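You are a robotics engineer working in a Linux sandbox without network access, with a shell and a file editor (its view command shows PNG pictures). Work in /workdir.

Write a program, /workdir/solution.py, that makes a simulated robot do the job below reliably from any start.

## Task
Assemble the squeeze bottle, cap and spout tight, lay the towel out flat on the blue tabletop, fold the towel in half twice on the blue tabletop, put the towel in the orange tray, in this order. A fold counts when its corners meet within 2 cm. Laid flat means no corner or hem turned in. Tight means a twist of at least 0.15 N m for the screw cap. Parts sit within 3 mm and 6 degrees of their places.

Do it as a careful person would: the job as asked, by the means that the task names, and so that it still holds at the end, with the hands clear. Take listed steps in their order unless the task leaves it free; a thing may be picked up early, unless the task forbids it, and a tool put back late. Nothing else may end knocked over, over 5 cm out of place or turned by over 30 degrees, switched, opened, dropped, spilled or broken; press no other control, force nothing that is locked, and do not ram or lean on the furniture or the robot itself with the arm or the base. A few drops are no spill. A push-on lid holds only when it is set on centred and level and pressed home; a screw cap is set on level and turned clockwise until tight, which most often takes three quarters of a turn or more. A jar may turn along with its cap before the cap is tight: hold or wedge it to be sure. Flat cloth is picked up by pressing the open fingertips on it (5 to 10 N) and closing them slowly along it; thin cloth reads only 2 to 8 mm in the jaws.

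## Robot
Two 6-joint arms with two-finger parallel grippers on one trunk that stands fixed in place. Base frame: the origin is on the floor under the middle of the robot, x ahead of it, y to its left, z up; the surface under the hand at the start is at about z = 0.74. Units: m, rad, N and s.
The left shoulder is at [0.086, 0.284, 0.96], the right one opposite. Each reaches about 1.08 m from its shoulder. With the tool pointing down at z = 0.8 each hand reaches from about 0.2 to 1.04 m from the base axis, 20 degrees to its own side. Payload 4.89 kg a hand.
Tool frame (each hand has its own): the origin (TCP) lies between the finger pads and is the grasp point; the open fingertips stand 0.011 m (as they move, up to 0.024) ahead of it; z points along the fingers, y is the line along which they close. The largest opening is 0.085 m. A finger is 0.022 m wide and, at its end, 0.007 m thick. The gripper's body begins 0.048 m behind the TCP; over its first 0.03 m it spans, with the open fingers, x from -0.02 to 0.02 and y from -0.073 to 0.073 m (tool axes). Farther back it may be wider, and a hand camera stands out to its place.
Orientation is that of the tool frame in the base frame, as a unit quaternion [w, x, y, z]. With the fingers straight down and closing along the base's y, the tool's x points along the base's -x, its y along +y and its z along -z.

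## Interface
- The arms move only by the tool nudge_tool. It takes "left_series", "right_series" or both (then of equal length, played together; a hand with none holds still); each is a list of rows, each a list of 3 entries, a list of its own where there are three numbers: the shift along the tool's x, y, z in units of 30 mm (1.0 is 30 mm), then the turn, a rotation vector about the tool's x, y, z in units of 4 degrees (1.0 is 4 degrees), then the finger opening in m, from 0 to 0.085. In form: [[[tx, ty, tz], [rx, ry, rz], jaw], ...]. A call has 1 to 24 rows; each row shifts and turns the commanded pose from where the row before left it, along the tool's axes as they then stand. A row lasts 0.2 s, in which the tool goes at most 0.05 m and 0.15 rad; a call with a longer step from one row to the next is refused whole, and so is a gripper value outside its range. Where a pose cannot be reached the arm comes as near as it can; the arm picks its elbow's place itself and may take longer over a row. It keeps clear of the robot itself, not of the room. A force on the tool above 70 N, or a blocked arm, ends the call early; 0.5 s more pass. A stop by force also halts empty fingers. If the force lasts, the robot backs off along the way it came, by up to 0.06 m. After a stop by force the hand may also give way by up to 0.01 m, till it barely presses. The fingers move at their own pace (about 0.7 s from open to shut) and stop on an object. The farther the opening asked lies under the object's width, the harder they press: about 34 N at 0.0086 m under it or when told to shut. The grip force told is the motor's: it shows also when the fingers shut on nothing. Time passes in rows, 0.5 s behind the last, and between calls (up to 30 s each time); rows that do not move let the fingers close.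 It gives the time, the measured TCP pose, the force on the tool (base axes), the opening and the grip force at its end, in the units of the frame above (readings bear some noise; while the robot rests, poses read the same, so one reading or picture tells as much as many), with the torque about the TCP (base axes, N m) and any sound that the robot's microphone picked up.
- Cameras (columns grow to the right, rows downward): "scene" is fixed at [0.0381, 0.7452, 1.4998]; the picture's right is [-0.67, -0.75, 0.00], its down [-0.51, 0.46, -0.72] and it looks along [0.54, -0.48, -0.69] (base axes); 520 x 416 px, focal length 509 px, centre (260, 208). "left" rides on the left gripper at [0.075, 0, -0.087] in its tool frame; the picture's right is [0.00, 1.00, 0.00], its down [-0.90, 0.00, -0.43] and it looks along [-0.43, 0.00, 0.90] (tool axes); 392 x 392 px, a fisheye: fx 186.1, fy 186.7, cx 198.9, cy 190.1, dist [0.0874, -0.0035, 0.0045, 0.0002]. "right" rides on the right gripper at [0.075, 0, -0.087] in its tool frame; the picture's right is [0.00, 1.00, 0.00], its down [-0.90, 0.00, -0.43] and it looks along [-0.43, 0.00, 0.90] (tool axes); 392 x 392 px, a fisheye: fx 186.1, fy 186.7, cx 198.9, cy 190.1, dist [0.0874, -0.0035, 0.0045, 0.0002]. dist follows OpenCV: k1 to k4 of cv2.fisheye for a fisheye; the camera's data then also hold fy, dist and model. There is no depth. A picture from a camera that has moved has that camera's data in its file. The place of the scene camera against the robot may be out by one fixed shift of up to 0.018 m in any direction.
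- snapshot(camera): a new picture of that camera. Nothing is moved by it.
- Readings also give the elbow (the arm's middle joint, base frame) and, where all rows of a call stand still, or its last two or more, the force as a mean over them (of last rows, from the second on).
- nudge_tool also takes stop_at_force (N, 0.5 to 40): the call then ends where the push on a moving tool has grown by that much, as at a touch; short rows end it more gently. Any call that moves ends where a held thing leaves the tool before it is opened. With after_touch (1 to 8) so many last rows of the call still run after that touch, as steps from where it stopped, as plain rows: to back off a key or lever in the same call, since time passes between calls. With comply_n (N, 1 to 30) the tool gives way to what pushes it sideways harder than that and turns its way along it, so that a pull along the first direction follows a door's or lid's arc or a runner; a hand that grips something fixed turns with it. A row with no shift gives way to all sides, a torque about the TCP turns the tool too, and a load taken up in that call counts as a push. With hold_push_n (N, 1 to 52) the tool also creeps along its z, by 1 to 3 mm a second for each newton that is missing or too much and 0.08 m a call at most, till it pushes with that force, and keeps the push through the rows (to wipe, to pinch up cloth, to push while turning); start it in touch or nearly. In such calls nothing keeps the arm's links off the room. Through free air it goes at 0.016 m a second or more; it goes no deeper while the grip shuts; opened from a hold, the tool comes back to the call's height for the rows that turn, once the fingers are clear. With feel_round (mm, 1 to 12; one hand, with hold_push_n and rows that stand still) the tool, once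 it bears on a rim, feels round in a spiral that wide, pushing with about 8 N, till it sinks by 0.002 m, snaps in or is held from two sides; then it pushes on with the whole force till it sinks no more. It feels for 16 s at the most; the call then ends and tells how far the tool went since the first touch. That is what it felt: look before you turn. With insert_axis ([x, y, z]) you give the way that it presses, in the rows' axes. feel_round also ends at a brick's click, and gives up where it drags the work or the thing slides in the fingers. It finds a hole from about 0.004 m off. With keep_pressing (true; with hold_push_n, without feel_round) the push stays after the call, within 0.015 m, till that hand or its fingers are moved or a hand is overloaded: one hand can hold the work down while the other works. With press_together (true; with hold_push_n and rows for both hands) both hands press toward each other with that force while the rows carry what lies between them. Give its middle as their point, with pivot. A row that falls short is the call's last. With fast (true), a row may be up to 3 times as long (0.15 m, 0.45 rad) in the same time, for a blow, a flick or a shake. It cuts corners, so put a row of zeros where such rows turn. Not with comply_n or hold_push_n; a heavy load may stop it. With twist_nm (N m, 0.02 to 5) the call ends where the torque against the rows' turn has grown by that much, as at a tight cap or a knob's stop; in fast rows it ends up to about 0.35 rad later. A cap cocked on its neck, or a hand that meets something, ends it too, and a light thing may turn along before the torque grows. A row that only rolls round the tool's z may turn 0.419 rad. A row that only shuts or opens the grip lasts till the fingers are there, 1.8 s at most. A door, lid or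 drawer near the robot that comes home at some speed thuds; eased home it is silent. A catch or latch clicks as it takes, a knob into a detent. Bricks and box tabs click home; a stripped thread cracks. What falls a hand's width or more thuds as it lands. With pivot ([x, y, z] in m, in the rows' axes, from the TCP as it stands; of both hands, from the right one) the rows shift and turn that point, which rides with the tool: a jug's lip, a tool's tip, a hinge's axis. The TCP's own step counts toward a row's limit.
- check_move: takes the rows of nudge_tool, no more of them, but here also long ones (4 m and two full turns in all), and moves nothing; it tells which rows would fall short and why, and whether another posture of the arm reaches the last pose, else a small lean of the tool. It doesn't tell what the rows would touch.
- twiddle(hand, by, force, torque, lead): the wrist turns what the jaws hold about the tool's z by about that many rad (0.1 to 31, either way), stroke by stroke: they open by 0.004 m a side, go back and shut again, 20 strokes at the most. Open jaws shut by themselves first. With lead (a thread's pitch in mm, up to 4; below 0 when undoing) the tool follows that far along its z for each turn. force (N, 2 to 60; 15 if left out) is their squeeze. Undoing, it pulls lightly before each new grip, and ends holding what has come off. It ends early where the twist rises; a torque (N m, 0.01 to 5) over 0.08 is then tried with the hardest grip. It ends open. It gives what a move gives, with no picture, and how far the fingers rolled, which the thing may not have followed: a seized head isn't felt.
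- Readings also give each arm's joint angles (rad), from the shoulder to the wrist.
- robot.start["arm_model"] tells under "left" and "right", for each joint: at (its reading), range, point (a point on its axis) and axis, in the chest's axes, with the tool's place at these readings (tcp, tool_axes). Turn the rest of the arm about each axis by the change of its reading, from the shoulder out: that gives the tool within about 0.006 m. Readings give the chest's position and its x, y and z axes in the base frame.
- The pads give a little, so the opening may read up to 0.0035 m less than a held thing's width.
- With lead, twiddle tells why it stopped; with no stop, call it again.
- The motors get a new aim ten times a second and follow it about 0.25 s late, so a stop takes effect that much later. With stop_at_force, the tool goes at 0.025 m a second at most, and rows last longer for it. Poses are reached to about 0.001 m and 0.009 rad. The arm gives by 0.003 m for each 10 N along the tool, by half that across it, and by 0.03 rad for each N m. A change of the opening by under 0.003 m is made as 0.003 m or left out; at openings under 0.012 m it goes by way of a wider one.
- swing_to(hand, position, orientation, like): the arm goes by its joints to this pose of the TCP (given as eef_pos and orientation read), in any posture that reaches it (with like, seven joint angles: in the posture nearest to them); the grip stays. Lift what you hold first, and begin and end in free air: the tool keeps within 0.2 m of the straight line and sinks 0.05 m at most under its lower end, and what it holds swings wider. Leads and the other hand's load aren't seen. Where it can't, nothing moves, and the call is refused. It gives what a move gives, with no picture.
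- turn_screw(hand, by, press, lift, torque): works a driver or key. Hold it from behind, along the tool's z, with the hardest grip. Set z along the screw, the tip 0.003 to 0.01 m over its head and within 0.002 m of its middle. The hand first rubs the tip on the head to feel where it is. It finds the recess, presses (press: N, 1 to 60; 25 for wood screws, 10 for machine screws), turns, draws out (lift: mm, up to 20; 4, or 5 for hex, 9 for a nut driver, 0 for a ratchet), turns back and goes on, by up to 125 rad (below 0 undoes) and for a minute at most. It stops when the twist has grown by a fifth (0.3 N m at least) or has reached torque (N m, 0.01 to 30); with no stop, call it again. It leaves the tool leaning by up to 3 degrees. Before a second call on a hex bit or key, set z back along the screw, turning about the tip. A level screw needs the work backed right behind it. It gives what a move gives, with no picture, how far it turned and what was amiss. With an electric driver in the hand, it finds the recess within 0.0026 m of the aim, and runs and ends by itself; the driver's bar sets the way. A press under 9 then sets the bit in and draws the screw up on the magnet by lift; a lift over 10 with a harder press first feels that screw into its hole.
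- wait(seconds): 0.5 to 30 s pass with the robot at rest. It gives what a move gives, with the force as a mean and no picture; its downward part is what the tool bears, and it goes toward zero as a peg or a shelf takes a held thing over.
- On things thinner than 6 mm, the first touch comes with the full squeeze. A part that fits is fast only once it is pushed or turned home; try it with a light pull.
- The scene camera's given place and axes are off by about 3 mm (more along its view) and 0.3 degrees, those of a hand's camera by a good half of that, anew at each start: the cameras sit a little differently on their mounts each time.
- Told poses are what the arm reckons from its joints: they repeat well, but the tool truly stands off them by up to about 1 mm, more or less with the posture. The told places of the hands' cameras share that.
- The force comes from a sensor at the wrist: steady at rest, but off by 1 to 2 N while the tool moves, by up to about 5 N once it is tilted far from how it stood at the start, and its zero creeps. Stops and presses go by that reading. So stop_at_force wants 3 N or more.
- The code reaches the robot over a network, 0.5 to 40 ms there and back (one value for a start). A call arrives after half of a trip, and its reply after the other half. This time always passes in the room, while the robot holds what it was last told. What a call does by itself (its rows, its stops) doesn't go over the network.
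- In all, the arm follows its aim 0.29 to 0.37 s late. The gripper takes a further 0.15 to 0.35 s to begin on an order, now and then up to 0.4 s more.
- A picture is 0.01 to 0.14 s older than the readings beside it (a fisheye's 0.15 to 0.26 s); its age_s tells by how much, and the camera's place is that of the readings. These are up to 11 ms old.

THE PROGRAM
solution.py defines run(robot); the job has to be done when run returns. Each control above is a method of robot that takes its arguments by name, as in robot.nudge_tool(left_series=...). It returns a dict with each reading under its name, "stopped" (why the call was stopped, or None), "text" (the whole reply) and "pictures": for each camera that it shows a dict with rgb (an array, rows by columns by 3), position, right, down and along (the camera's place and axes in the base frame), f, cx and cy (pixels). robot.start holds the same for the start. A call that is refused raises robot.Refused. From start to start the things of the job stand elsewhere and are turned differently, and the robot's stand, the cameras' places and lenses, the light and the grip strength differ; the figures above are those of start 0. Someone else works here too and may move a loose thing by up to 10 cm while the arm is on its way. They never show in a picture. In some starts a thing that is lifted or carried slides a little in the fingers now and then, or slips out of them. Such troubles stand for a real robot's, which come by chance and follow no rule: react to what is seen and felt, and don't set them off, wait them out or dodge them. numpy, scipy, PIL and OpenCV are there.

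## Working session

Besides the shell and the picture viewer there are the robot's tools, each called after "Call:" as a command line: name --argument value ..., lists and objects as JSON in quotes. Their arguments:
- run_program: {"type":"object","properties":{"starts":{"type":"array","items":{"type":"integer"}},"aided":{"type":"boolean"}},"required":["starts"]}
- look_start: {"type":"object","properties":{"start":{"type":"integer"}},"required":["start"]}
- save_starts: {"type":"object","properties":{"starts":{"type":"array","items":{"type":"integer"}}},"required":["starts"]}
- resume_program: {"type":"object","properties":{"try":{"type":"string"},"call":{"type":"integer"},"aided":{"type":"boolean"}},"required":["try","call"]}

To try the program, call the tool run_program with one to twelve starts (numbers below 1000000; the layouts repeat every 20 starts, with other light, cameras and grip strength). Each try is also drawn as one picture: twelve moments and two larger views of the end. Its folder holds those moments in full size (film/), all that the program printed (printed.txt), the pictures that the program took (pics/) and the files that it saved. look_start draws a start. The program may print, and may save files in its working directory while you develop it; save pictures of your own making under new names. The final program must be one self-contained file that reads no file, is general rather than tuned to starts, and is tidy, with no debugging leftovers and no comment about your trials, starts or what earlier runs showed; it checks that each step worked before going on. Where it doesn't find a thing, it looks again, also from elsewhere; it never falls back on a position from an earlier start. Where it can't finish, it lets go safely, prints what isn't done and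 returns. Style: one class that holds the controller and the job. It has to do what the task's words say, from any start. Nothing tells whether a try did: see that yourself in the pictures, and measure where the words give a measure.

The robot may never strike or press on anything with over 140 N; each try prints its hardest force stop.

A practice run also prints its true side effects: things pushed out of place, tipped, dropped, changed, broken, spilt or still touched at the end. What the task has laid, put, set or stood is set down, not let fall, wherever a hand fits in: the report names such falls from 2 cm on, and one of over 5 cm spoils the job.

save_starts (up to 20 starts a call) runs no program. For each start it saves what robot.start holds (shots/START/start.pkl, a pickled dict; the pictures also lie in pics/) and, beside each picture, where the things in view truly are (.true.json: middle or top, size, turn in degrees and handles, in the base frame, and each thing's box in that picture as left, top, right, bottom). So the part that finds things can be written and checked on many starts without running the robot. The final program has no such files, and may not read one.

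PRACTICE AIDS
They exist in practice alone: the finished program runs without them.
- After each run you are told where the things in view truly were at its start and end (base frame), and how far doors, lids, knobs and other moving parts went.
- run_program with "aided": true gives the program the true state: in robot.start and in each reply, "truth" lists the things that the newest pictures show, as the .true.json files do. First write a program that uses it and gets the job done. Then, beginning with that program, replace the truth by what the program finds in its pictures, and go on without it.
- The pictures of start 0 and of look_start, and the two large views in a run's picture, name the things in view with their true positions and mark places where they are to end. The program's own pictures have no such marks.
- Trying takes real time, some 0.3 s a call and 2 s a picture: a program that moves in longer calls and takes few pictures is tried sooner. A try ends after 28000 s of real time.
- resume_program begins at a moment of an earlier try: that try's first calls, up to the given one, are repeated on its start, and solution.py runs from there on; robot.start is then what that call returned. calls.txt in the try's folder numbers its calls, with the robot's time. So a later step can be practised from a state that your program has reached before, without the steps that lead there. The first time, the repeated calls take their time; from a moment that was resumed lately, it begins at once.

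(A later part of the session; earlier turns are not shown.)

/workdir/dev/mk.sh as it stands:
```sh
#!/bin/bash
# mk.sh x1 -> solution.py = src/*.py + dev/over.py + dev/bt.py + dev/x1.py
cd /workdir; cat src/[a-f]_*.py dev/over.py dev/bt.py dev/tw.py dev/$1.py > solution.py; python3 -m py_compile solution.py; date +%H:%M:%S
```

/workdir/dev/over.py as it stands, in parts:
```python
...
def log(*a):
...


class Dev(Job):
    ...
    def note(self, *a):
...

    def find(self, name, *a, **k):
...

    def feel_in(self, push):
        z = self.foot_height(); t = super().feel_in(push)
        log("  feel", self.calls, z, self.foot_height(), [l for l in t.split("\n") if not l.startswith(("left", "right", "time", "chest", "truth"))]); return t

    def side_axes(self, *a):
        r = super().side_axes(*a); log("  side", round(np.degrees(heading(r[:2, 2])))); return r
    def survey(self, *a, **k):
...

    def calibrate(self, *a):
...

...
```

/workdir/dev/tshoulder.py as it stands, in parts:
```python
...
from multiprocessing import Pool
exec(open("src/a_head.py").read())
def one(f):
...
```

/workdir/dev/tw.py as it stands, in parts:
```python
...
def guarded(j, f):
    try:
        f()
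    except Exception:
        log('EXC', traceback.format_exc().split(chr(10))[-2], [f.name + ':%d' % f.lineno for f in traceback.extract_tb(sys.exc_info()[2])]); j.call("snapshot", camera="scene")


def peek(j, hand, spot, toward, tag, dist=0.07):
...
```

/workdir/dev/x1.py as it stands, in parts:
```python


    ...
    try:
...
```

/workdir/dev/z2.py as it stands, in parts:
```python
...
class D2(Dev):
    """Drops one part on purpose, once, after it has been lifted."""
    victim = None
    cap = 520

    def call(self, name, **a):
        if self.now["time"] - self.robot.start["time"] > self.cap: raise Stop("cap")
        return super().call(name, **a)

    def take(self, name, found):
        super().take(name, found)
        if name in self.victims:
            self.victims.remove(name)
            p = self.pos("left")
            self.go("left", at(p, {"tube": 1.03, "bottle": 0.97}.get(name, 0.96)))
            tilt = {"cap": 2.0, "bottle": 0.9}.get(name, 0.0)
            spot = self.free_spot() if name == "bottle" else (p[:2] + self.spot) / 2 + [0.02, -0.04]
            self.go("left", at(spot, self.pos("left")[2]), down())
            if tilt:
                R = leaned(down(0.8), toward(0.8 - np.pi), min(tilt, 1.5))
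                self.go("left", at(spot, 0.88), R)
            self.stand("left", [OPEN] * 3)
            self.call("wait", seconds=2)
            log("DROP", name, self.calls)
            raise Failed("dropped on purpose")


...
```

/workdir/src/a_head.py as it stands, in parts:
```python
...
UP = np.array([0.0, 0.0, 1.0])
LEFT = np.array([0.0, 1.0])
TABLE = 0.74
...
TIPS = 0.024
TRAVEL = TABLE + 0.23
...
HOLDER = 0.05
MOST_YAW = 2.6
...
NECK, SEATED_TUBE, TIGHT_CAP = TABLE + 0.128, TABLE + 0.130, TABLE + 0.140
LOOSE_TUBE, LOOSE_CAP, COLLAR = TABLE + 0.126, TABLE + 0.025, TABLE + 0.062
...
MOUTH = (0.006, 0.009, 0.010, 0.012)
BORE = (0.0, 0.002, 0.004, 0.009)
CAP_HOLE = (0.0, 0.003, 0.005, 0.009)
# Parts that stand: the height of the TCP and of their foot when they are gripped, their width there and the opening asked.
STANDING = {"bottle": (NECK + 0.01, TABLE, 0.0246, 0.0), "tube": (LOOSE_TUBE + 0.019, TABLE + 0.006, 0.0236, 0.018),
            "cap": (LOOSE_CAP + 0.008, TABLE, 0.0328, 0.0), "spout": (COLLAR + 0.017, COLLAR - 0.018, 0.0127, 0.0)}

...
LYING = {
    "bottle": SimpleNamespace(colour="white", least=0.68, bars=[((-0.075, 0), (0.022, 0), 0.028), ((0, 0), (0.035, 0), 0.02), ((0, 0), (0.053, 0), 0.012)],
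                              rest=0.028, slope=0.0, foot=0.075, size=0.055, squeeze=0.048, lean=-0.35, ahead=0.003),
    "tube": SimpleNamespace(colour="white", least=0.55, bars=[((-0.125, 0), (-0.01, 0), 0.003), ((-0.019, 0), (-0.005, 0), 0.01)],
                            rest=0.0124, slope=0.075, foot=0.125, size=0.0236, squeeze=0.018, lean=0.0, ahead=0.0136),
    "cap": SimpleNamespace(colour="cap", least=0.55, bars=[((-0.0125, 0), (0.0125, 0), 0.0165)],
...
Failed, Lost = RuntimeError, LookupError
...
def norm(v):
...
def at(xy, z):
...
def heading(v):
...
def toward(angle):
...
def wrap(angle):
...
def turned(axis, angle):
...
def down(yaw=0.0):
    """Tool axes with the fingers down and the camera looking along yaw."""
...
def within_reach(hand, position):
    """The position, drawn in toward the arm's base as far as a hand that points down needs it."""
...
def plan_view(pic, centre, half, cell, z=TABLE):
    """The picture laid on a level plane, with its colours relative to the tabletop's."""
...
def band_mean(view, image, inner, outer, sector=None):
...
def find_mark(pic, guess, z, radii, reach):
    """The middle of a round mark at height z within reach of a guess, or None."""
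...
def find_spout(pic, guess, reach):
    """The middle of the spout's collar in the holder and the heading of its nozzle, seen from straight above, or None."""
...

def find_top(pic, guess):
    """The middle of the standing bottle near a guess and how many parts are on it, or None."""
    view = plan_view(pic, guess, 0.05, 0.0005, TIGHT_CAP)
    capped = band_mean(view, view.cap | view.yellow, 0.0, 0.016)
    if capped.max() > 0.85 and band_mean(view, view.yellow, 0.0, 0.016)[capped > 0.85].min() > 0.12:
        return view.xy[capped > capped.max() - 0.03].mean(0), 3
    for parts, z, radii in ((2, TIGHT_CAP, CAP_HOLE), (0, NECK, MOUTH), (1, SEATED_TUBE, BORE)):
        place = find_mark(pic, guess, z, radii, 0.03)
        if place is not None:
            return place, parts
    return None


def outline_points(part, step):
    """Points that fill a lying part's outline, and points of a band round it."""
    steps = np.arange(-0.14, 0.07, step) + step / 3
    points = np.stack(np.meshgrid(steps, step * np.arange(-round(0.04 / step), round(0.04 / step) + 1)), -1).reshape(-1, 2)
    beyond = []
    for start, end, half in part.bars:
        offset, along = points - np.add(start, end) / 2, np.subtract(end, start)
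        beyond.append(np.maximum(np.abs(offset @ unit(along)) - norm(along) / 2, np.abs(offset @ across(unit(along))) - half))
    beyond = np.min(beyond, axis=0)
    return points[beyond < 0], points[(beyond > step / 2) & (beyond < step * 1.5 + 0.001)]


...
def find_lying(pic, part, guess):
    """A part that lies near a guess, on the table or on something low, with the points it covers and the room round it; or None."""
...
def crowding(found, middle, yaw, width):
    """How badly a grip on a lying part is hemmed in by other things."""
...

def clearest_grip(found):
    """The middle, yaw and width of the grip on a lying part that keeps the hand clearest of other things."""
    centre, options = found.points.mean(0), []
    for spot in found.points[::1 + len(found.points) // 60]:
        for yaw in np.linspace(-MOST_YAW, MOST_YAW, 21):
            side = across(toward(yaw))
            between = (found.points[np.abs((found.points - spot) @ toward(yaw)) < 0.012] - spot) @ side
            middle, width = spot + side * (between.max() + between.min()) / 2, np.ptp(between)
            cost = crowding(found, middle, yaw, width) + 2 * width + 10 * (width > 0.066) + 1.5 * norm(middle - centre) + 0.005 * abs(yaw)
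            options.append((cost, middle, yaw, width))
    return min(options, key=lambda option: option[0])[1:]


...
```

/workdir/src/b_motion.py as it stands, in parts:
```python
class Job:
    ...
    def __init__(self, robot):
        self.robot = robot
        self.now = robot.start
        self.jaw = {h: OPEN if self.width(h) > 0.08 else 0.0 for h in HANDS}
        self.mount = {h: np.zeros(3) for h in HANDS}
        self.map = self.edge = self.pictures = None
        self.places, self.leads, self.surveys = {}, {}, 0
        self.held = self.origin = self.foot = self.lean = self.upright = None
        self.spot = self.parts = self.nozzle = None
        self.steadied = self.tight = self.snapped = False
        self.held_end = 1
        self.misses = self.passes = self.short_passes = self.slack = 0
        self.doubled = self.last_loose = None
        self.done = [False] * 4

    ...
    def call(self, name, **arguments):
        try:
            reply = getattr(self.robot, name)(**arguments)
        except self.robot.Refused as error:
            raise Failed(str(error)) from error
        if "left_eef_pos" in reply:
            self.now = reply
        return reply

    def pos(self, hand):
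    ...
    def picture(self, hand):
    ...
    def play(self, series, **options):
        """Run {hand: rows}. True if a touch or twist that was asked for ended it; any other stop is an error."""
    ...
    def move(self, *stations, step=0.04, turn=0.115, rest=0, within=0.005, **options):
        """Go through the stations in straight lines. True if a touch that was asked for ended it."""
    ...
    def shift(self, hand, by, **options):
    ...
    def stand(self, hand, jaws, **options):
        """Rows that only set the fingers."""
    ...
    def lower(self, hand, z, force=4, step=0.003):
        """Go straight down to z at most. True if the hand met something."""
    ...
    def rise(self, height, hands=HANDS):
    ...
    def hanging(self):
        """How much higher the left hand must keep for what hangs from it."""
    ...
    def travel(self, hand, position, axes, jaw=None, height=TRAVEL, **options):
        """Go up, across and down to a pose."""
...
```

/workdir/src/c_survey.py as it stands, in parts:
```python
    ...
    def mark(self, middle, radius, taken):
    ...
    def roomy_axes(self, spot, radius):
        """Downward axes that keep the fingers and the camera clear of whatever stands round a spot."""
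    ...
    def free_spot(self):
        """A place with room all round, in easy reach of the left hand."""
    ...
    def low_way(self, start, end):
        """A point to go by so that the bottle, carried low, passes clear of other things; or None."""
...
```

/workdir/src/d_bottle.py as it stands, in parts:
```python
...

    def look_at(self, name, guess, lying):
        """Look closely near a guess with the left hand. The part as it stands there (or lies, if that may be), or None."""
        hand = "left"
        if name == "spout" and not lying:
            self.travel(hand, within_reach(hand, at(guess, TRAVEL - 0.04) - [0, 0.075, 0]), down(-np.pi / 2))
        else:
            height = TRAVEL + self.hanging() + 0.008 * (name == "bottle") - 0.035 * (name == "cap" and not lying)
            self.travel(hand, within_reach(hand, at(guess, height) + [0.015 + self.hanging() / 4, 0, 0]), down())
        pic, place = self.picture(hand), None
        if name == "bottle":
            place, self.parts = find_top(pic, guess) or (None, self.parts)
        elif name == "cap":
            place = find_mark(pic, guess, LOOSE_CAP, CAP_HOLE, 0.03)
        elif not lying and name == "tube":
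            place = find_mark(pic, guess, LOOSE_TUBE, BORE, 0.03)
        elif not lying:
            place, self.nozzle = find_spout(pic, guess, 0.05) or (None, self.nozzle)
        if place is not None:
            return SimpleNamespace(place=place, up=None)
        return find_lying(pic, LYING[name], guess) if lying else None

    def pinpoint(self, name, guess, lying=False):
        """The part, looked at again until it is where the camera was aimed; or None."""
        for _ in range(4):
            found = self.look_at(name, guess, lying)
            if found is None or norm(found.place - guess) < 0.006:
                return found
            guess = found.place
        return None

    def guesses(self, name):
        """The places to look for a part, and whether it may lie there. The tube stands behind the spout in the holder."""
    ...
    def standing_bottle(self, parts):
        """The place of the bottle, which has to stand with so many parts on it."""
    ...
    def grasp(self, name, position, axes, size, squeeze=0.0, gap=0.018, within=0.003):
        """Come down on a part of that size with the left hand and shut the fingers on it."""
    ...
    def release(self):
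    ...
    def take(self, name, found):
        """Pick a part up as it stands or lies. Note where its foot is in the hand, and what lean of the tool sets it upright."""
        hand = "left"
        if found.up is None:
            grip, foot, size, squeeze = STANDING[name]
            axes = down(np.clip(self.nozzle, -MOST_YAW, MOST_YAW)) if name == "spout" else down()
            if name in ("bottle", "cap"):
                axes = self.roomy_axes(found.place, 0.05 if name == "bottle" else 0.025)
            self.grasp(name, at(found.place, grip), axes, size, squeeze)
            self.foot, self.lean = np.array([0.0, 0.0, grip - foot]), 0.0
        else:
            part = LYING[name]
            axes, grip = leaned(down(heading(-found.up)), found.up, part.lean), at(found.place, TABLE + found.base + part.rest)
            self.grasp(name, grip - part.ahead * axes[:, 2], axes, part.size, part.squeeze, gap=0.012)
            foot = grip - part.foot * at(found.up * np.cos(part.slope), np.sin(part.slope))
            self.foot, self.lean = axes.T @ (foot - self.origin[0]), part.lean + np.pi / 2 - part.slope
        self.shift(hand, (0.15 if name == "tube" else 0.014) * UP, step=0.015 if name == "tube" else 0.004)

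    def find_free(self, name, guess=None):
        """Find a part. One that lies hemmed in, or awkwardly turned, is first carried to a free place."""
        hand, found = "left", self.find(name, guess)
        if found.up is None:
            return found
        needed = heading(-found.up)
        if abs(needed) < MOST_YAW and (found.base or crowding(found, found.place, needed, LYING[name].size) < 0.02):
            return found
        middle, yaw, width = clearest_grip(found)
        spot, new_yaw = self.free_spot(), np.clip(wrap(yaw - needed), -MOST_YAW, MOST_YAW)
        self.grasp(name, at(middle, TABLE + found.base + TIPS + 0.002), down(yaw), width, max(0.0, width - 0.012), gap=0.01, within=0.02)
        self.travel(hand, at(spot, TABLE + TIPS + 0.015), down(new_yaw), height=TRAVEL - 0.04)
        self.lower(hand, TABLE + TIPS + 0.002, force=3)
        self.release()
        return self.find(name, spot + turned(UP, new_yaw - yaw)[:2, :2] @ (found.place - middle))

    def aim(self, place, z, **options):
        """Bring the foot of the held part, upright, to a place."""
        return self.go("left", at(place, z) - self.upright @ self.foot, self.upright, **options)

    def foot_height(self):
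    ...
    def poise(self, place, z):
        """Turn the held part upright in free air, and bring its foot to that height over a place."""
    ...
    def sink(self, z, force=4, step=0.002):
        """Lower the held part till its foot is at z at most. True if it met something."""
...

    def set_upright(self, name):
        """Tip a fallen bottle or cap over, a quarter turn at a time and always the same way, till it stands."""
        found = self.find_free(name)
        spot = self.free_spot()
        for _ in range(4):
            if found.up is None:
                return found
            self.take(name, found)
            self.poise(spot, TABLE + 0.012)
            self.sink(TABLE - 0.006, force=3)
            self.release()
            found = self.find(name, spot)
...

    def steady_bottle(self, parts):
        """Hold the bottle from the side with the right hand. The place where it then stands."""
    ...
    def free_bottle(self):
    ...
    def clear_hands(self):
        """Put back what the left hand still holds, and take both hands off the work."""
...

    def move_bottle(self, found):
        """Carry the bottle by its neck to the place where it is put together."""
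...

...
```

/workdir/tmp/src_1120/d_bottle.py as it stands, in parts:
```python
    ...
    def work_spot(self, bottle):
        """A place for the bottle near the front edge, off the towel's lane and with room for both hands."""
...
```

```bash
cd /workdir; cp -r src tmp/src_1150; python - <<'EOF'
import re
p='src/a_head.py'; s=open(p).read()
old=s[s.index("def find_top(pic, guess):"):s.index("def outline_points")]
new='''def on_bottle(pic, place):
    """Whether the bottle's round shoulder shows round a place."""
    view = plan_view(pic, place, 0.04, 0.001, TABLE + 0.095)
    shoulder, beside = (np.abs(np.linalg.norm(view.xy - place, axis=-1) - radius) < 0.002 for radius in (0.024, 0.033))
    return (view.white | view.yellow | view.cap)[shoulder].mean() > 0.93 and view.white[beside].mean() < 0.45


def find_top(pic, guess):
    """The middle of the standing bottle near a guess and how many parts are on it, or None."""
    view = plan_view(pic, guess, 0.05, 0.0005, TIGHT_CAP)
    capped = band_mean(view, view.cap | view.yellow, 0.0, 0.016)
    if capped.max() > 0.85 and band_mean(view, view.yellow, 0.0, 0.016)[capped > 0.85].min() > 0.12:
        tops = [(view.xy[capped > capped.max() - 0.03].mean(0), 3)]
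    else:
        marks = ((2, TIGHT_CAP, CAP_HOLE), (0, NECK, MOUTH), (1, SEATED_TUBE, BORE))
        tops = ((find_mark(pic, guess, z, radii, 0.03), parts) for parts, z, radii in marks)
    return next((top for top in tops if top[0] is not None and on_bottle(pic, top[0])), None)


'''
s=s.replace(old,new)
open(p,'w').write(s)

p='src/b_motion.py'; s=open(p).read()
s=s.replace('''        if "left_eef_pos" in reply:
            self.now = reply
''','''        if "left_eef_pos" in reply:
            self.now = reply
        self.heard += [line for line in reply["text"].splitlines() if line.startswith("heard")]
''')
s=s.replace('''        self.now = robot.start
''','''        self.now, self.heard = robot.start, []
''')
open(p,'w').write(s)

p='src/d_bottle.py'; s=open(p).read()
old=s[s.index("    def look_at(self"):s.index("    def pinpoint")]
new='''    def look_at(self, name, guess, lying):
        """Look closely near a guess with the left hand. The part as it stands there (or lies, if that may be), or None."""
        hand = "left"
        if name == "spout" and not lying:
            self.travel(hand, within_reach(hand, at(guess, TRAVEL - 0.04) - [0, 0.075, 0]), down(-np.pi / 2))
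        else:
            height = TRAVEL + self.hanging() + 0.008 * (name == "bottle") - 0.035 * (name == "cap" and not lying)
            self.travel(hand, within_reach(hand, at(guess, height) + [0.015 + self.hanging() / 4, 0, 0]), down())
        pic, place = self.picture(hand), None
        if name == "bottle":
            place, self.parts = find_top(pic, guess) or (None, self.parts)
        elif name == "cap":
            place = self.raised_mark(pic, guess, LOOSE_CAP, CAP_HOLE)
        elif not lying and name == "tube":
            place = self.raised_mark(pic, guess, LOOSE_TUBE, BORE)
        elif not lying:
            place, self.nozzle = find_spout(pic, guess, 0.05) or (None, self.nozzle)
        if place is not None:
            return SimpleNamespace(place=place, up=None)
        return find_lying(pic, LYING[name], guess) if lying else None

    def raised_mark(self, pic, guess, z, radii):
        """A round mark near a guess, if a second view from the side bears out that it is at height z."""
        place = find_mark(pic, guess, z, radii, 0.03)
        if place is None or norm(place - guess) > 0.006:
            return place
        self.shift("left", at(-0.06 * LEFT, 0), rest=2)
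        again = find_mark(self.picture("left"), place, z, radii, 0.01)
        return place if again is not None and norm(again - place) < 0.0028 else None

'''
s=s.replace(old,new)

old=s[s.index("    def find_free(self"):s.index("    def aim(self")]
new='''    def put_aside(self, z, yaw=0.0):
        """Set what the left hand holds down on a free place, with the TCP at z. That place."""
        spot = self.free_spot()
        self.travel("left", at(spot, z + 0.013), down(yaw))
        self.lower("left", z - 0.002, force=3)
        self.release()
        return spot

    def find_free(self, name, guess=None):
        """Find a part. One that is hemmed in, or awkwardly turned, is first carried to a free place."""
        found = self.find(name, guess)
        crowded = name != "bottle" and (name == "cap" or found.up is not None) and norm(found.place - self.spot) < 0.1
        if crowded:
            self.free_bottle()
            self.survey()
            self.move_bottle(self.free_spot())
            found = self.find(name, found.place)
            self.mark(self.spot, 0.05, True)
        if found.up is None and crowded:
            self.take(name, found)
            guess = self.put_aside(STANDING[name][0])
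        elif found.up is not None and (crowded or awkward(found, LYING[name].size)):
            middle, yaw, width = clearest_grip(found)
            new_yaw = np.clip(wrap(yaw - heading(-found.up)), -MOST_YAW, MOST_YAW)
            self.grasp(name, at(middle, TABLE + found.base + TIPS + 0.002), down(yaw), width, max(0.0, width - 0.012), gap=0.01, within=0.02)
            guess = self.put_aside(TABLE + TIPS + 0.002, new_yaw) + turned(UP, new_yaw - yaw)[:2, :2] @ (found.place - middle)
        else:
            return found
        if crowded:
            self.mark(found.place, 0.03, False)
            self.move_bottle(self.spot)
        return self.find(name, guess)

'''
s=s.replace(old,new)

old=s[s.index("    def feel_in(self"):s.index("    def set_upright")]
new='''    def feel_in(self):
        """Feel for the hole under the held part."""
        self.stand("left", [self.jaw["left"]] * 4, hold_push_n=8, feel_round=4, insert_axis=(self.upright.T @ -UP).tolist())

'''
s=s.replace(old,new)

old=s[s.index("    def move_bottle(self"):]
new='''    def move_bottle(self, spot):
        """Carry the bottle to a spot, by its neck or its tight cap."""
        hand, found = "left", self.find("bottle")
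        if found.up is not None:
            raise Failed("the bottle has fallen over")
        if norm(spot - found.place) < 0.01:
            return
        via = self.low_way(found.place, spot)
        self.take("capped bottle" if self.parts == 2 else "bottle", found)
        way, height = ([found.place, spot], 0.15) if via is None else ([via, spot], 0.014)
        self.move(*[{hand: (at(p, TABLE + height + self.foot[2]),)} for p in way], {hand: (at(spot, TABLE + 0.012 + self.foot[2]),)}, step=0.025, rest=1)
        self.sink(TABLE - 0.006, force=3, step=0.003)
        self.release()
        self.mark(found.place, 0.05, False)
        self.mark(spot, 0.035, True)
        self.leads["bottle"] = [spot]

    def fit_tube(self):
        if not self.mount["left"].any():
            self.calibrate(self.leads["bottle"][0])
        self.take("tube", self.find_free("tube"))
        neck = self.standing_bottle(0)
        self.poise(neck, NECK + 0.011)
        if self.aim(neck, NECK - 0.094, step=0.005, stop_at_force=3):
            raise Failed("the tube has missed the neck")
        self.aim(neck, NECK - 0.099, within=0.0005)
        self.sink(NECK - 0.121)
        if self.foot_height() > NECK - 0.11:
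            self.feel_in()
        self.release()

    def fit_cap(self):
        hand, found = "left", self.set_upright("cap")
        self.take("cap", found)
        self.mark(found.place, 0.025, False)
        neck = self.steady_bottle(1)
        self.poise(neck, NECK + 0.01)
        self.sink(NECK - 0.018)
        self.origin = None
        self.stand(hand, [0.0] * 4, hold_push_n=6)
        self.play({hand: [[[0, 0, 0], [0, 0, 2.0], 0.0]] * 8}, hold_push_n=6, twist_nm=0.3)
        reply = self.call("twiddle", hand=hand, by=20, force=15, torque=0.25, lead=3)
        self.release()
        self.tight = "the torque asked" in reply["text"] and self.feel_cap(neck) < TIGHT_CAP + 0.003

    def feel_cap(self, place):
        """The height of the cap's top, felt with shut fingertips."""
        self.travel("left", at(place, TIGHT_CAP + TIPS + 0.025), down(), 0.0)
        self.lower("left", TIGHT_CAP + TIPS - 0.006, step=0.002)
        top = self.pos("left")[2] - TIPS
        self.rise(TRAVEL, ["left"])
        return top

    def remove_cap(self):
        """Unscrew a cap that has not gone tight and set it down, for a fresh start."""
        hand, neck = "left", self.steady_bottle(2)
        self.grasp("cap", at(neck, TIGHT_CAP + 0.012), down(), STANDING["cap"][2])
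        self.origin = None
        self.call("twiddle", hand=hand, by=-20, force=30, lead=-3)
        self.stand(hand, [0.0] * 2)
        if self.shift(hand, 0.02 * UP, step=0.002, stop_at_force=5):
            raise Failed("the cap does not come off")
        self.leads["cap"] = [self.put_aside(STANDING["cap"][0])]

    def fit_spout(self):
        hand, found = "left", self.find_free("spout")
        if found.up is None:
            axis = toward(self.nozzle)
            self.places["holder"] = SimpleNamespace(middle=found.place - 0.023 * axis, axis=axis, length=0.084, width=0.052, height=HOLDER)
        self.take("spout", found)
        self.poise(self.steady_bottle(2), TIGHT_CAP + 0.009)
        self.sink(TIGHT_CAP - 0.015)
        for feel in (False, True):
            if feel:
                self.feel_in()
            self.heard = []
            self.sink(TIGHT_CAP - 0.022, force=18, step=0.0012)
            self.shift(hand, 0.002 * UP, step=0.002, within=1)
            if "snap" in str(self.heard) or self.shift(hand, 0.012 * UP, step=0.001, stop_at_force=4):
                self.snapped = True
                self.release()
                return self.free_bottle()
        raise Failed("the spout has not snapped in")

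    def do_bottle(self):
        """Look at the bottle, take the step that it is ready for, and look again."""
        for _ in range(20):
            try:
                found = self.find("bottle")
                if found.up is not None:
                    self.set_upright("bottle")
                    self.survey()
                elif self.parts == 3:
                    self.done[0] = self.snapped
                    break
                elif self.parts == 2 and not self.tight:
                    self.remove_cap()
                elif self.spot is None or norm(found.place - self.spot) > 0.025:
                    self.spot = self.work_spot(found.place)
                    self.move_bottle(self.spot)
                else:
                    (self.fit_tube, self.fit_cap, self.fit_spout)[self.parts]()
            except Failed as error:
                self.note("mishap", error)
                self.clear_hands()
                self.survey()
        if not self.done[0]:
            raise Failed("the bottle does not come together")
'''
s=s.replace(old,new)
s=s.replace('''            if name in ("bottle", "cap"):
                axes = self.roomy_axes(found.place, 0.05 if name == "bottle" else 0.025)''','''            if name not in ("tube", "spout"):
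                axes = self.roomy_axes(found.place, 0.025 if name == "cap" else 0.05)''')
open(p,'w').write(s)

p='src/a_head.py'; s=open(p).read()
s=s.replace('''STANDING = {"bottle": (NECK + 0.01, TABLE, 0.0246, 0.0), "tube": (LOOSE_TUBE + 0.019, TABLE + 0.006, 0.0236, 0.018),
            "cap": (LOOSE_CAP + 0.008, TABLE, 0.0328, 0.0), "spout": (COLLAR + 0.017, COLLAR - 0.018, 0.0127, 0.0)}''',
'''STANDING = {"bottle": (NECK + 0.01, TABLE, 0.0246, 0.0), "capped bottle": (TIGHT_CAP + 0.008, TABLE, 0.0328, 0.0),
            "tube": (LOOSE_TUBE + 0.019, TABLE + 0.006, 0.0236, 0.018), "cap": (LOOSE_CAP + 0.008, TABLE, 0.0328, 0.0),
            "spout": (COLLAR + 0.017, COLLAR - 0.018, 0.0127, 0.0)}''')
s=s.replace('''def clearest_grip(found):''','''def awkward(found, width):
    """Whether a lying part is turned or hemmed in so that it can't be gripped with the camera toward its upper end."""
    yaw = heading(-found.up)
    return abs(yaw) > MOST_YAW or (not found.base and crowding(found, found.place, yaw, width) > 0.02)


def clearest_grip(found):''')
open(p,'w').write(s)

p='dev/over.py'; s=open(p).read()
s=s.replace('''    def feel_in(self, push):
        z = self.foot_height(); t = super().feel_in(push)
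        log("  feel", self.calls, z, self.foot_height(), [l for l in t.split("\\n") if not l.startswith(("left", "right", "time", "chest", "truth"))]); return t
''','''    def feel_in(self):
        z = self.foot_height(); super().feel_in()
        log("  feel", self.calls, z, self.foot_height(), [l for l in self.now["text"].split("\\n") if not l.startswith(("left", "right", "time", "chest", "truth"))])

    def raised_mark(self, pic, guess, z, radii):
        r = super().raised_mark(pic, guess, z, radii)
        if r is None: log("  no raised mark", self.calls, guess)
        return r
''')
open(p,'w').write(s)
p='dev/tw.py'; s=open(p).read()
s=s.replace('''traceback.extract_tb(sys.exc_info()[2])]); j.call("snapshot", camera="scene")''','''traceback.extract_tb(sys.exc_info()[2])])
    j.cap = 1e9
    j.call("snapshot", camera="scene")''')
open(p,'w').write(s)
EOF
cat dev/mk.sh; grep -n "def note" -A3 src/*.py
```

```text
#!/bin/bash
# mk.sh x1 -> solution.py = src/*.py + dev/over.py + dev/bt.py + dev/x1.py
cd /workdir; cat src/[a-f]_*.py dev/over.py dev/bt.py dev/tw.py dev/$1.py > solution.py; python3 -m py_compile solution.py; date +%H:%M:%S
src/e_towel.py:45:    def note(self, *a):
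src/e_towel.py-46-        pass
src/e_towel.py-47-
src/e_towel.py-48-    # ---- handling cloth ----
```

```bash
cd /workdir; python - <<'EOF'
p='src/d_bottle.py'; s=open(p).read()
s=s.replace('''            raise Failed("the cap does not come off")
''','''            raise Failed("the cap does not come off")
        self.free_bottle()
''')
open(p,'w').write(s)
EOF
sed -i 's/cap = 520/cap = 560/' dev/z2.py; sh dev/mk.sh z2
```

```text
11:45:05
```

Call:
run_program --starts '[0,3,6,9,12,17]' --aided true

```text
start 0: the program ran to its end; ended at 379 s after 176 calls; force stops 0; side effects: none; picture: runs/047_start0/film.png
truly, at the start (base frame, m): squeeze bottle middle [0.739, 0.541, 0.804], turned -37.0 degrees; dip tube middle [0.734, 0.434, 0.806], turned -59.0 degrees; screw cap middle [0.469, 0.439, 0.752], turned -122.0 degrees; spout middle [0.759, 0.385, 0.806], turned -59.0 degrees; towel middle [0.65, 0.091, 0.76], its own corners [[0.599, 0.023, 0.741], [0.655, -0.021, 0.743], [0.639, 0.209, 0.741], [0.576, 0.231, 0.741]], 28% lying open; blue tabletop top [0.72, 0.05, 0.74], turned 90.0 degrees; tray top [0.61, -0.315, 0.744], turned -90.0 degrees; dip tube holder middle [0.747, 0.413, 0.765], turned -59.0 degrees
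truly, at the end (base frame, m): squeeze bottle middle [0.587, 0.439, 0.804], turned -43.0 degrees; screw cap middle [0.587, 0.439, 0.867], turned -160.0 degrees; spout middle [0.579, 0.441, 0.896], turned 161.0 degrees; towel middle [0.65, 0.091, 0.76], its own corners [[0.599, 0.023, 0.741], [0.655, -0.021, 0.743], [0.639, 0.209, 0.741], [0.576, 0.231, 0.741]], 28% lying open; blue tabletop top [0.72, 0.05, 0.74], turned 90.0 degrees; tray top [0.61, -0.315, 0.744], turned -90.0 degrees; dip tube holder middle [0.747, 0.414, 0.765], turned -58.0 degrees; lens tissues carton middle [0.84, 0.64, 0.757], turned -93.0 degrees; squeeze bottle leaflet middle [0.947, 0.279, 0.873], turned -86.0 degrees; orange tray middle [0.61, -0.315, 0.757], turned -90.0 degrees

start 3: the program ran to its end; ended at 417 s after 222 calls; force stops 0; side effects: none; picture: runs/047_start3/film.png
truly, at the start (base frame, m): squeeze bottle middle [0.677, 0.298, 0.804], turned -96.0 degrees; dip tube middle [0.717, 0.455, 0.806], turned -117.0 degrees; screw cap middle [0.815, 0.508, 0.752], turned 92.0 degrees; spout middle [0.688, 0.408, 0.806], turned -117.0 degrees; towel middle [0.629, 0.038, 0.758], its own corners [[0.582, -0.04, 0.741], [0.655, -0.084, 0.741], [0.624, 0.163, 0.741], [0.553, 0.177, 0.741]], 27% lying open; blue tabletop top [0.72, 0.05, 0.74], turned 90.0 degrees; tray top [0.61, -0.315, 0.744], turned -90.0 degrees; dip tube holder middle [0.706, 0.433, 0.765], turned -117.0 degrees; orange tray middle [0.61, -0.315, 0.757], turned -90.0 degrees
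truly, at the end (base frame, m): squeeze bottle middle [0.523, 0.442, 0.804], turned -93.0 degrees; screw cap middle [0.523, 0.442, 0.867], turned 175.0 degrees; spout middle [0.532, 0.442, 0.896], turned 1.0 degrees; towel middle [0.629, 0.038, 0.758], its own corners [[0.582, -0.04, 0.741], [0.655, -0.084, 0.741], [0.624, 0.163, 0.741], [0.553, 0.177, 0.741]], 27% lying open; blue tabletop top [0.72, 0.05, 0.74], turned 90.0 degrees; tray top [0.61, -0.315, 0.744], turned -90.0 degrees; dip tube holder middle [0.706, 0.433, 0.765], turned -117.0 degrees; orange tray middle [0.61, -0.315, 0.757], turned -90.0 degrees; lens tissues carton middle [0.84, 0.64, 0.757], turned -93.0 degrees; squeeze bottle leaflet middle [0.903, 0.217, 0.873], turned -93.0 degrees

start 6: the program ran to its end; ended at 308 s after 151 calls; force stops 0; side effects: none; picture: runs/047_start6/film.png
truly, at the start (base frame, m): squeeze bottle middle [0.474, 0.227, 0.804], turned 119.0 degrees; dip tube middle [0.753, 0.202, 0.806], turned -101.0 degrees; screw cap middle [0.584, 0.212, 0.752], turned -165.0 degrees; spout middle [0.738, 0.15, 0.806], turned -101.0 degrees; towel middle [0.701, -0.038, 0.757], its own corners [[0.656, -0.115, 0.741], [0.723, -0.16, 0.741], [0.671, 0.067, 0.741], [0.623, 0.131, 0.741]], 30% lying open; blue tabletop top [0.72, -0.1, 0.74], turned 90.0 degrees; tray top [0.61, -0.465, 0.744], turned -90.0 degrees; dip tube holder middle [0.748, 0.179, 0.765], turned -101.0 degrees
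truly, at the end (base frame, m): squeeze bottle middle [0.52, 0.318, 0.804], turned 109.0 degrees; screw cap middle [0.52, 0.318, 0.867], turned 124.0 degrees; spout middle [0.529, 0.318, 0.896], turned 0.0 degrees; towel middle [0.701, -0.038, 0.757], its own corners [[0.656, -0.115, 0.741], [0.723, -0.16, 0.741], [0.671, 0.067, 0.741], [0.623, 0.131, 0.741]], 30% lying open; tray top [0.61, -0.465, 0.744], turned -90.0 degrees; dip tube holder middle [0.748, 0.179, 0.765], turned -101.0 degrees; orange tray middle [0.61, -0.465, 0.757], turned -90.0 degrees; lens tissues carton middle [0.84, 0.49, 0.757], turned -93.0 degrees; squeeze bottle leaflet middle [0.921, 0.172, 0.873], turned -88.0 degrees

start 9: the program ran to its end; ended at 562 s after 301 calls; force stops 0; side effects: none; picture: runs/047_start9/film.png
truly, at the start (base frame, m): squeeze bottle middle [0.759, 0.513, 0.804], turned 81.0 degrees; dip tube middle [0.654, 0.391, 0.806], turned -110.0 degrees; screw cap middle [0.613, 0.284, 0.752], turned 175.0 degrees; spout middle [0.632, 0.342, 0.806], turned -110.0 degrees; towel middle [0.557, 0.077, 0.758], its own corners [[0.477, 0.046, 0.741], [0.526, -0.022, 0.741], [0.611, 0.195, 0.741], [0.507, 0.22, 0.741]], 28% lying open; blue tabletop top [0.67, 0.05, 0.74], turned 90.0 degrees; tray top [0.56, -0.315, 0.744], turned -90.0 degrees; dip tube holder middle [0.646, 0.369, 0.765], turned -110.0 degrees
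truly, at the end (base frame, m): squeeze bottle middle [0.51, 0.676, 0.768], turned -46.0 degrees; dip tube middle [0.654, 0.391, 0.806], turned -110.0 degrees; screw cap middle [0.613, 0.284, 0.752], turned 175.0 degrees; spout middle [0.632, 0.342, 0.806], turned -110.0 degrees; towel middle [0.557, 0.077, 0.758], its own corners [[0.477, 0.046, 0.741], [0.526, -0.022, 0.741], [0.611, 0.195, 0.741], [0.507, 0.22, 0.741]], 28% lying open; blue tabletop top [0.67, 0.05, 0.74], turned 90.0 degrees; tray top [0.56, -0.315, 0.744], turned -90.0 degrees; dip tube holder middle [0.646, 0.369, 0.765], turned -110.0 degrees; orange tray middle [0.56, -0.315, 0.757], turned -90.0 degrees

start 12: the program ran to its end; ended at 561 s after 290 calls; force stops 0; side effects: wu bottle is still touched; wu spout is still touched; picture: runs/047_start12/film.png
truly, at the start (base frame, m): squeeze bottle middle [0.69, 0.318, 0.804], turned -126.0 degrees; dip tube middle [0.871, 0.258, 0.806], turned -72.0 degrees; screw cap middle [0.824, 0.367, 0.752], turned -108.0 degrees; spout middle [0.884, 0.205, 0.806], turned -72.0 degrees; towel middle [0.685, 0.089, 0.757], its own corners [[0.644, 0.021, 0.741], [0.694, -0.031, 0.743], [0.704, 0.226, 0.741], [0.571, 0.205, 0.741]], 30% lying open; blue tabletop top [0.82, 0.0, 0.74], turned 90.0 degrees; tray top [0.71, -0.365, 0.744], turned -90.0 degrees; orange tray middle [0.71, -0.365, 0.757], turned -90.0 degrees
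truly, at the end (base frame, m): squeeze bottle middle [0.62, 0.393, 0.804], turned -125.0 degrees; screw cap middle [0.62, 0.393, 0.867], turned 2.0 degrees; spout middle [0.633, 0.385, 0.958], turned -90.0 degrees; towel middle [0.685, 0.089, 0.757], its own corners [[0.644, 0.021, 0.741], [0.694, -0.031, 0.743], [0.704, 0.226, 0.741], [0.571, 0.205, 0.741]], 30% lying open; blue tabletop top [0.82, 0.0, 0.74], turned 90.0 degrees; tray top [0.71, -0.365, 0.744], turned -90.0 degrees; dip tube holder middle [0.878, 0.235, 0.765], turned -72.0 degrees; lens tissues carton middle [0.94, 0.59, 0.757], turned -93.0 degrees

start 17: the program ran to its end; ended at 562 s after 294 calls; force stops 0; side effects: wu holder is still touched; picture: runs/047_start17/film.png
truly, at the start (base frame, m): squeeze bottle middle [0.404, 0.158, 0.804], turned -83.0 degrees; dip tube middle [0.75, 0.197, 0.806], turned -86.0 degrees; screw cap middle [0.536, 0.298, 0.752], turned -101.0 degrees; spout middle [0.749, 0.142, 0.806], turned -86.0 degrees; towel middle [0.577, -0.051, 0.756], its own corners [[0.504, -0.088, 0.741], [0.537, -0.158, 0.746], [0.626, 0.059, 0.741], [0.597, 0.099, 0.741]], 26% lying open; blue tabletop top [0.67, -0.1, 0.74], turned 90.0 degrees; tray top [0.56, -0.465, 0.744], turned -90.0 degrees; orange tray middle [0.56, -0.465, 0.757], turned -90.0 degrees; dip tube holder middle [0.751, 0.173, 0.765], turned -86.0 degrees; lens tissues carton middle [0.79, 0.49, 0.757], turned -93.0 degrees; washed small beaker middle [0.928, -0.27, 0.776], turned -99.0 degrees
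truly, at the end (base frame, m): squeeze bottle middle [0.452, 0.393, 0.804], turned -89.0 degrees; spout middle [0.786, 0.236, 0.745], turned -129.0 degrees; towel middle [0.577, -0.051, 0.756], its own corners [[0.504, -0.088, 0.741], [0.537, -0.158, 0.746], [0.626, 0.059, 0.741], [0.597, 0.099, 0.741]], 26% lying open; blue tabletop top [0.67, -0.1, 0.74], turned 90.0 degrees; tray top [0.56, -0.465, 0.744], turned -90.0 degrees; dip tube holder middle [0.749, 0.169, 0.765], turned -86.0 degrees; squeeze bottle leaflet middle [0.907, 0.15, 0.873], turned -91.0 degrees; lens tissues carton middle [0.79, 0.49, 0.757], turned -93.0 degrees; wash powder carton middle [0.93, 0.5, 0.82], turned -96.0 degrees; orange tray middle [0.56, -0.465, 0.757], turned -90.0 degrees
```

```bash
cd /workdir; for s in 0 9 12 17; do echo == $s; grep -v -e survey -e 'locate.*bottle' runs/047_start$s/log.txt | cut -c1-170 | tail -n +6 | head -52; done
```

```text
== 0
 locate 64 cap  err [-0.9, 1.4]
      75 screw cap [0.606, 0.44, 0.956] tilt 0 inhand [-1.2, -0.1, 21.5]
  cap top 0.8796
      96 screw cap [0.59, 0.438, 0.867] tilt 0
 locate 98 spout  err [0.5, 1.9]
   110 heard: thud
DROP spout 111
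   111 mishap dropped on purpose
      122 spout [0.676, 0.352, 0.745] tilt 90
 lying 140 spout [0.6682, 0.3502] 90 base 0.0 score 0.6699 ([0.676, 0.352, 0.745], 90)
      151 spout [0.6, 0.447, 0.958] tilt 91 inhand [3.3, 8.0, 20.2]
      157 squeeze bottle [0.588, 0.439, 0.804] tilt 0
      157 dip tube [0.588, 0.439, 0.81] tilt 0
      157 screw cap [0.588, 0.439, 0.867] tilt 0
  side -120
  feel 165 0.8953 0.8774 ['the left tool went since the first touch: [-0.0014, 0.0015, -0.0052]']
   166 heard: snap
      175 dip tube [0.586, 0.439, 0.81] tilt 0
      175 spout [0.579, 0.441, 0.896] tilt 1 inhand [23.7, -0.1, 82.5]
END 379.1 [True, False, False, False] True [('squeeze bottle', [0.587, 0.439, 0.804], 0), ('dip tube', [0.586, 0.439, 0.81], 0), ('screw cap', [0.587, 0.439, 0.867], 0), 
== 9
   56 mishap a pose is out of reach
 lying 81 bottle [0.5092, 0.6848] 44 base 0.05 score 0.7769 ([0.51, 0.676, 0.768], 90)
 lying 87 bottle [0.5097, 0.6848] 44 base 0.05 score 0.7747 ([0.51, 0.676, 0.768], 90)
   89 mishap a pose is out of reach
 lying 112 bottle [0.5092, 0.6842] 44 base 0.05 score 0.7718 ([0.51, 0.676, 0.768], 90)
 lying 116 bottle [0.5092, 0.6848] 44 base 0.05 score 0.7728 ([0.51, 0.676, 0.768], 90)
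   118 mishap a pose is out of reach
 lying 141 bottle [0.5102, 0.6848] 44 base 0.05 score 0.7714 ([0.51, 0.676, 0.768], 90)
 lying 145 bottle [0.5152, 0.6888] 43 base 0.05 score 0.7611 ([0.51, 0.676, 0.768], 90)
   147 mishap a pose is out of reach
 lying 170 bottle [0.5092, 0.6848] 44 base 0.05 score 0.7758 ([0.51, 0.676, 0.768], 90)
 lying 174 bottle [0.5092, 0.6848] 44 base 0.05 score 0.7759 ([0.51, 0.676, 0.768], 90)
   176 mishap a pose is out of reach
 lying 199 bottle [0.5092, 0.6848] 44 base 0.05 score 0.7773 ([0.51, 0.676, 0.768], 90)
 lying 203 bottle [0.5092, 0.6848] 44 base 0.05 score 0.7738 ([0.51, 0.676, 0.768], 90)
   205 mishap a pose is out of reach
 lying 228 bottle [0.5092, 0.6852] 44 base 0.05 score 0.7707 ([0.51, 0.676, 0.768], 90)
 lying 232 bottle [0.5092, 0.6852] 44 base 0.05 score 0.7769 ([0.51, 0.676, 0.768], 90)
   234 mishap a pose is out of reach
 lying 257 bottle [0.5097, 0.6852] 44 base 0.05 score 0.7762 ([0.51, 0.676, 0.768], 90)
 lying 261 bottle [0.5092, 0.6842] 44 base 0.05 score 0.7748 ([0.51, 0.676, 0.768], 90)
   263 mishap a pose is out of reach
 lying 288 bottle [0.5092, 0.6848] 44 base 0.05 score 0.7731 ([0.51, 0.676, 0.768], 90)
 lying 294 bottle [0.5092, 0.6842] 44 base 0.05 score 0.7726 ([0.51, 0.676, 0.768], 90)
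   296 mishap a pose is out of reach
== 12
   55 mishap dropped on purpose
      63 dip tube [0.798, 0.417, 0.747] tilt 86
  no raised mark 83 [0.8534, 0.2574]
  no raised mark 91 [0.8529, 0.2574]
 lying 93 tube [0.7962, 0.4802] 92 base 0.0 score 0.7568 ([0.798, 0.417, 0.747], 86)
      103 dip tube [0.715, 0.393, 1.019] tilt 85 inhand [-63.6, 0.5, 18.3]
  side -120
      114 dip tube [0.621, 0.392, 0.81] tilt 0
 locate 120 cap  err [-0.1, -0.6]
   132 heard: thud
   132 mishap stopped in row 7 (left hand): the held thing left the tool; the commanded pose is now the measured one
      137 screw cap [0.81, 0.306, 0.752] tilt 180
  no raised mark 149 [0.8088, 0.3062]
  no raised mark 151 [0.8112, 0.3062]
 lying 151 cap [0.8122, 0.3032] 84 base 0.0 score 0.7068 ([0.81, 0.306, 0.752], 180)
  side -135
      169 screw cap [0.583, 0.586, 0.757] tilt 90
  no raised mark 169 [0.5787, 0.5908]
  no raised mark 171 [0.5842, 0.5853]
 lying 171 cap [0.5847, 0.5858] -132 base 0.0 score 0.815 ([0.583, 0.586, 0.757], 90)
  side -135
      192 screw cap [0.58, 0.592, 0.752] tilt 0
 locate 194 cap  err [-0.3, -0.4]
      202 screw cap [0.638, 0.392, 0.958] tilt 0 inhand [-0.5, 0.5, 19.9]
  cap top 0.8794
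      223 screw cap [0.621, 0.392, 0.867] tilt 0
 locate 225 spout  err [0.2, 0.2]
   233 heard: thud
DROP spout 234
   234 mishap dropped on purpose
      245 spout [0.801, 0.219, 0.745] tilt 90
 lying 263 spout [0.8097, 0.2202] 126 base 0.0 score 0.6645 ([0.801, 0.219, 0.745], 90)
      276 spout [0.59, 0.587, 0.745] tilt 90
 lying 276 spout [0.5935, 0.5944] 180 base 0.0 score 0.6822 ([0.59, 0.587, 0.745], 90)
      285 spout [0.633, 0.385, 0.958] tilt 90 inhand [3.4, -8.0, 20.8]
EXC <run_path>.Stop: cap ['guarded:1626', 'f:1680', 'do_bottle:1112', 'fit_spout:1081', 'steady_bottle:989', 'standing_bottle:840', 'find:1523', 'find:829', 'pinpoint:809
== 17
 locate 68 cap  err [-0.7, 0.4]
   81 heard: thud
DROP cap 82
   82 mishap dropped on purpose
      90 screw cap [0.498, 0.289, 0.757] tilt 90
  no raised mark 102 [0.4962, 0.2912]
  no raised mark 104 [0.4962, 0.2862]
 lying 104 cap [0.4988, 0.2908] -132 base 0.0 score 0.7436 ([0.498, 0.289, 0.757], 90)
  side -150
      123 screw cap [0.413, 0.146, 0.752] tilt 180
  no raised mark 123 [0.4112, 0.1458]
 lying 123 cap [0.4132, 0.1458] 68 base 0.0 score 0.7153 ([0.413, 0.146, 0.752], 180)
  side -150
      144 screw cap [0.41, 0.145, 0.757] tilt 90
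  no raised mark 144 [0.4112, 0.1458]
 lying 144 cap [0.4107, 0.1468] -149 base 0.0 score 0.7738 ([0.41, 0.145, 0.757], 90)
  side -150
      163 screw cap [0.413, 0.147, 0.752] tilt 0
 locate 165 cap  err [-1.2, 1.2]
      176 screw cap [0.47, 0.396, 0.956] tilt 1 inhand [-0.9, -0.3, 21.6]
  cap top 0.8794
      195 screw cap [0.452, 0.395, 0.867] tilt 1
      197 squeeze bottle [0.452, 0.393, 0.804] tilt 1
 locate 197 spout  err [-0.0, 1.5]
   209 heard: thud
DROP spout 210
   210 mishap dropped on purpose
      221 dip tube [0.452, 0.393, 0.81] tilt 0
      221 screw cap [0.452, 0.393, 0.867] tilt 0
      221 spout [0.808, 0.256, 0.753] tilt 97
 lying 241 spout [0.8022, 0.2602] -93 base 0.0 score 0.6012 ([0.808, 0.256, 0.753], 97)
      255 spout [0.786, 0.236, 0.745] tilt 90
 lying 259 spout [0.7887, 0.2462] -40 base 0.0 score 0.5988 ([0.786, 0.236, 0.745], 90)
   263 mishap the fingers met something on the way to the spout
      269 dip tube holder [0.749, 0.169, 0.765] tilt 0
 lying 289 spout [0.7887, 0.2452] -44 base 0.0 score 0.5779 ([0.786, 0.236, 0.745], 90)
   293 mishap the fingers met something on the way to the spout
EXC <run_path>.Stop: cap ['guarded:1626', 'f:1680', 'do_bottle:1115', 'clear_hands:1005', 'release:880', 'stand:604', 'play:566', 'call:1652']
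```

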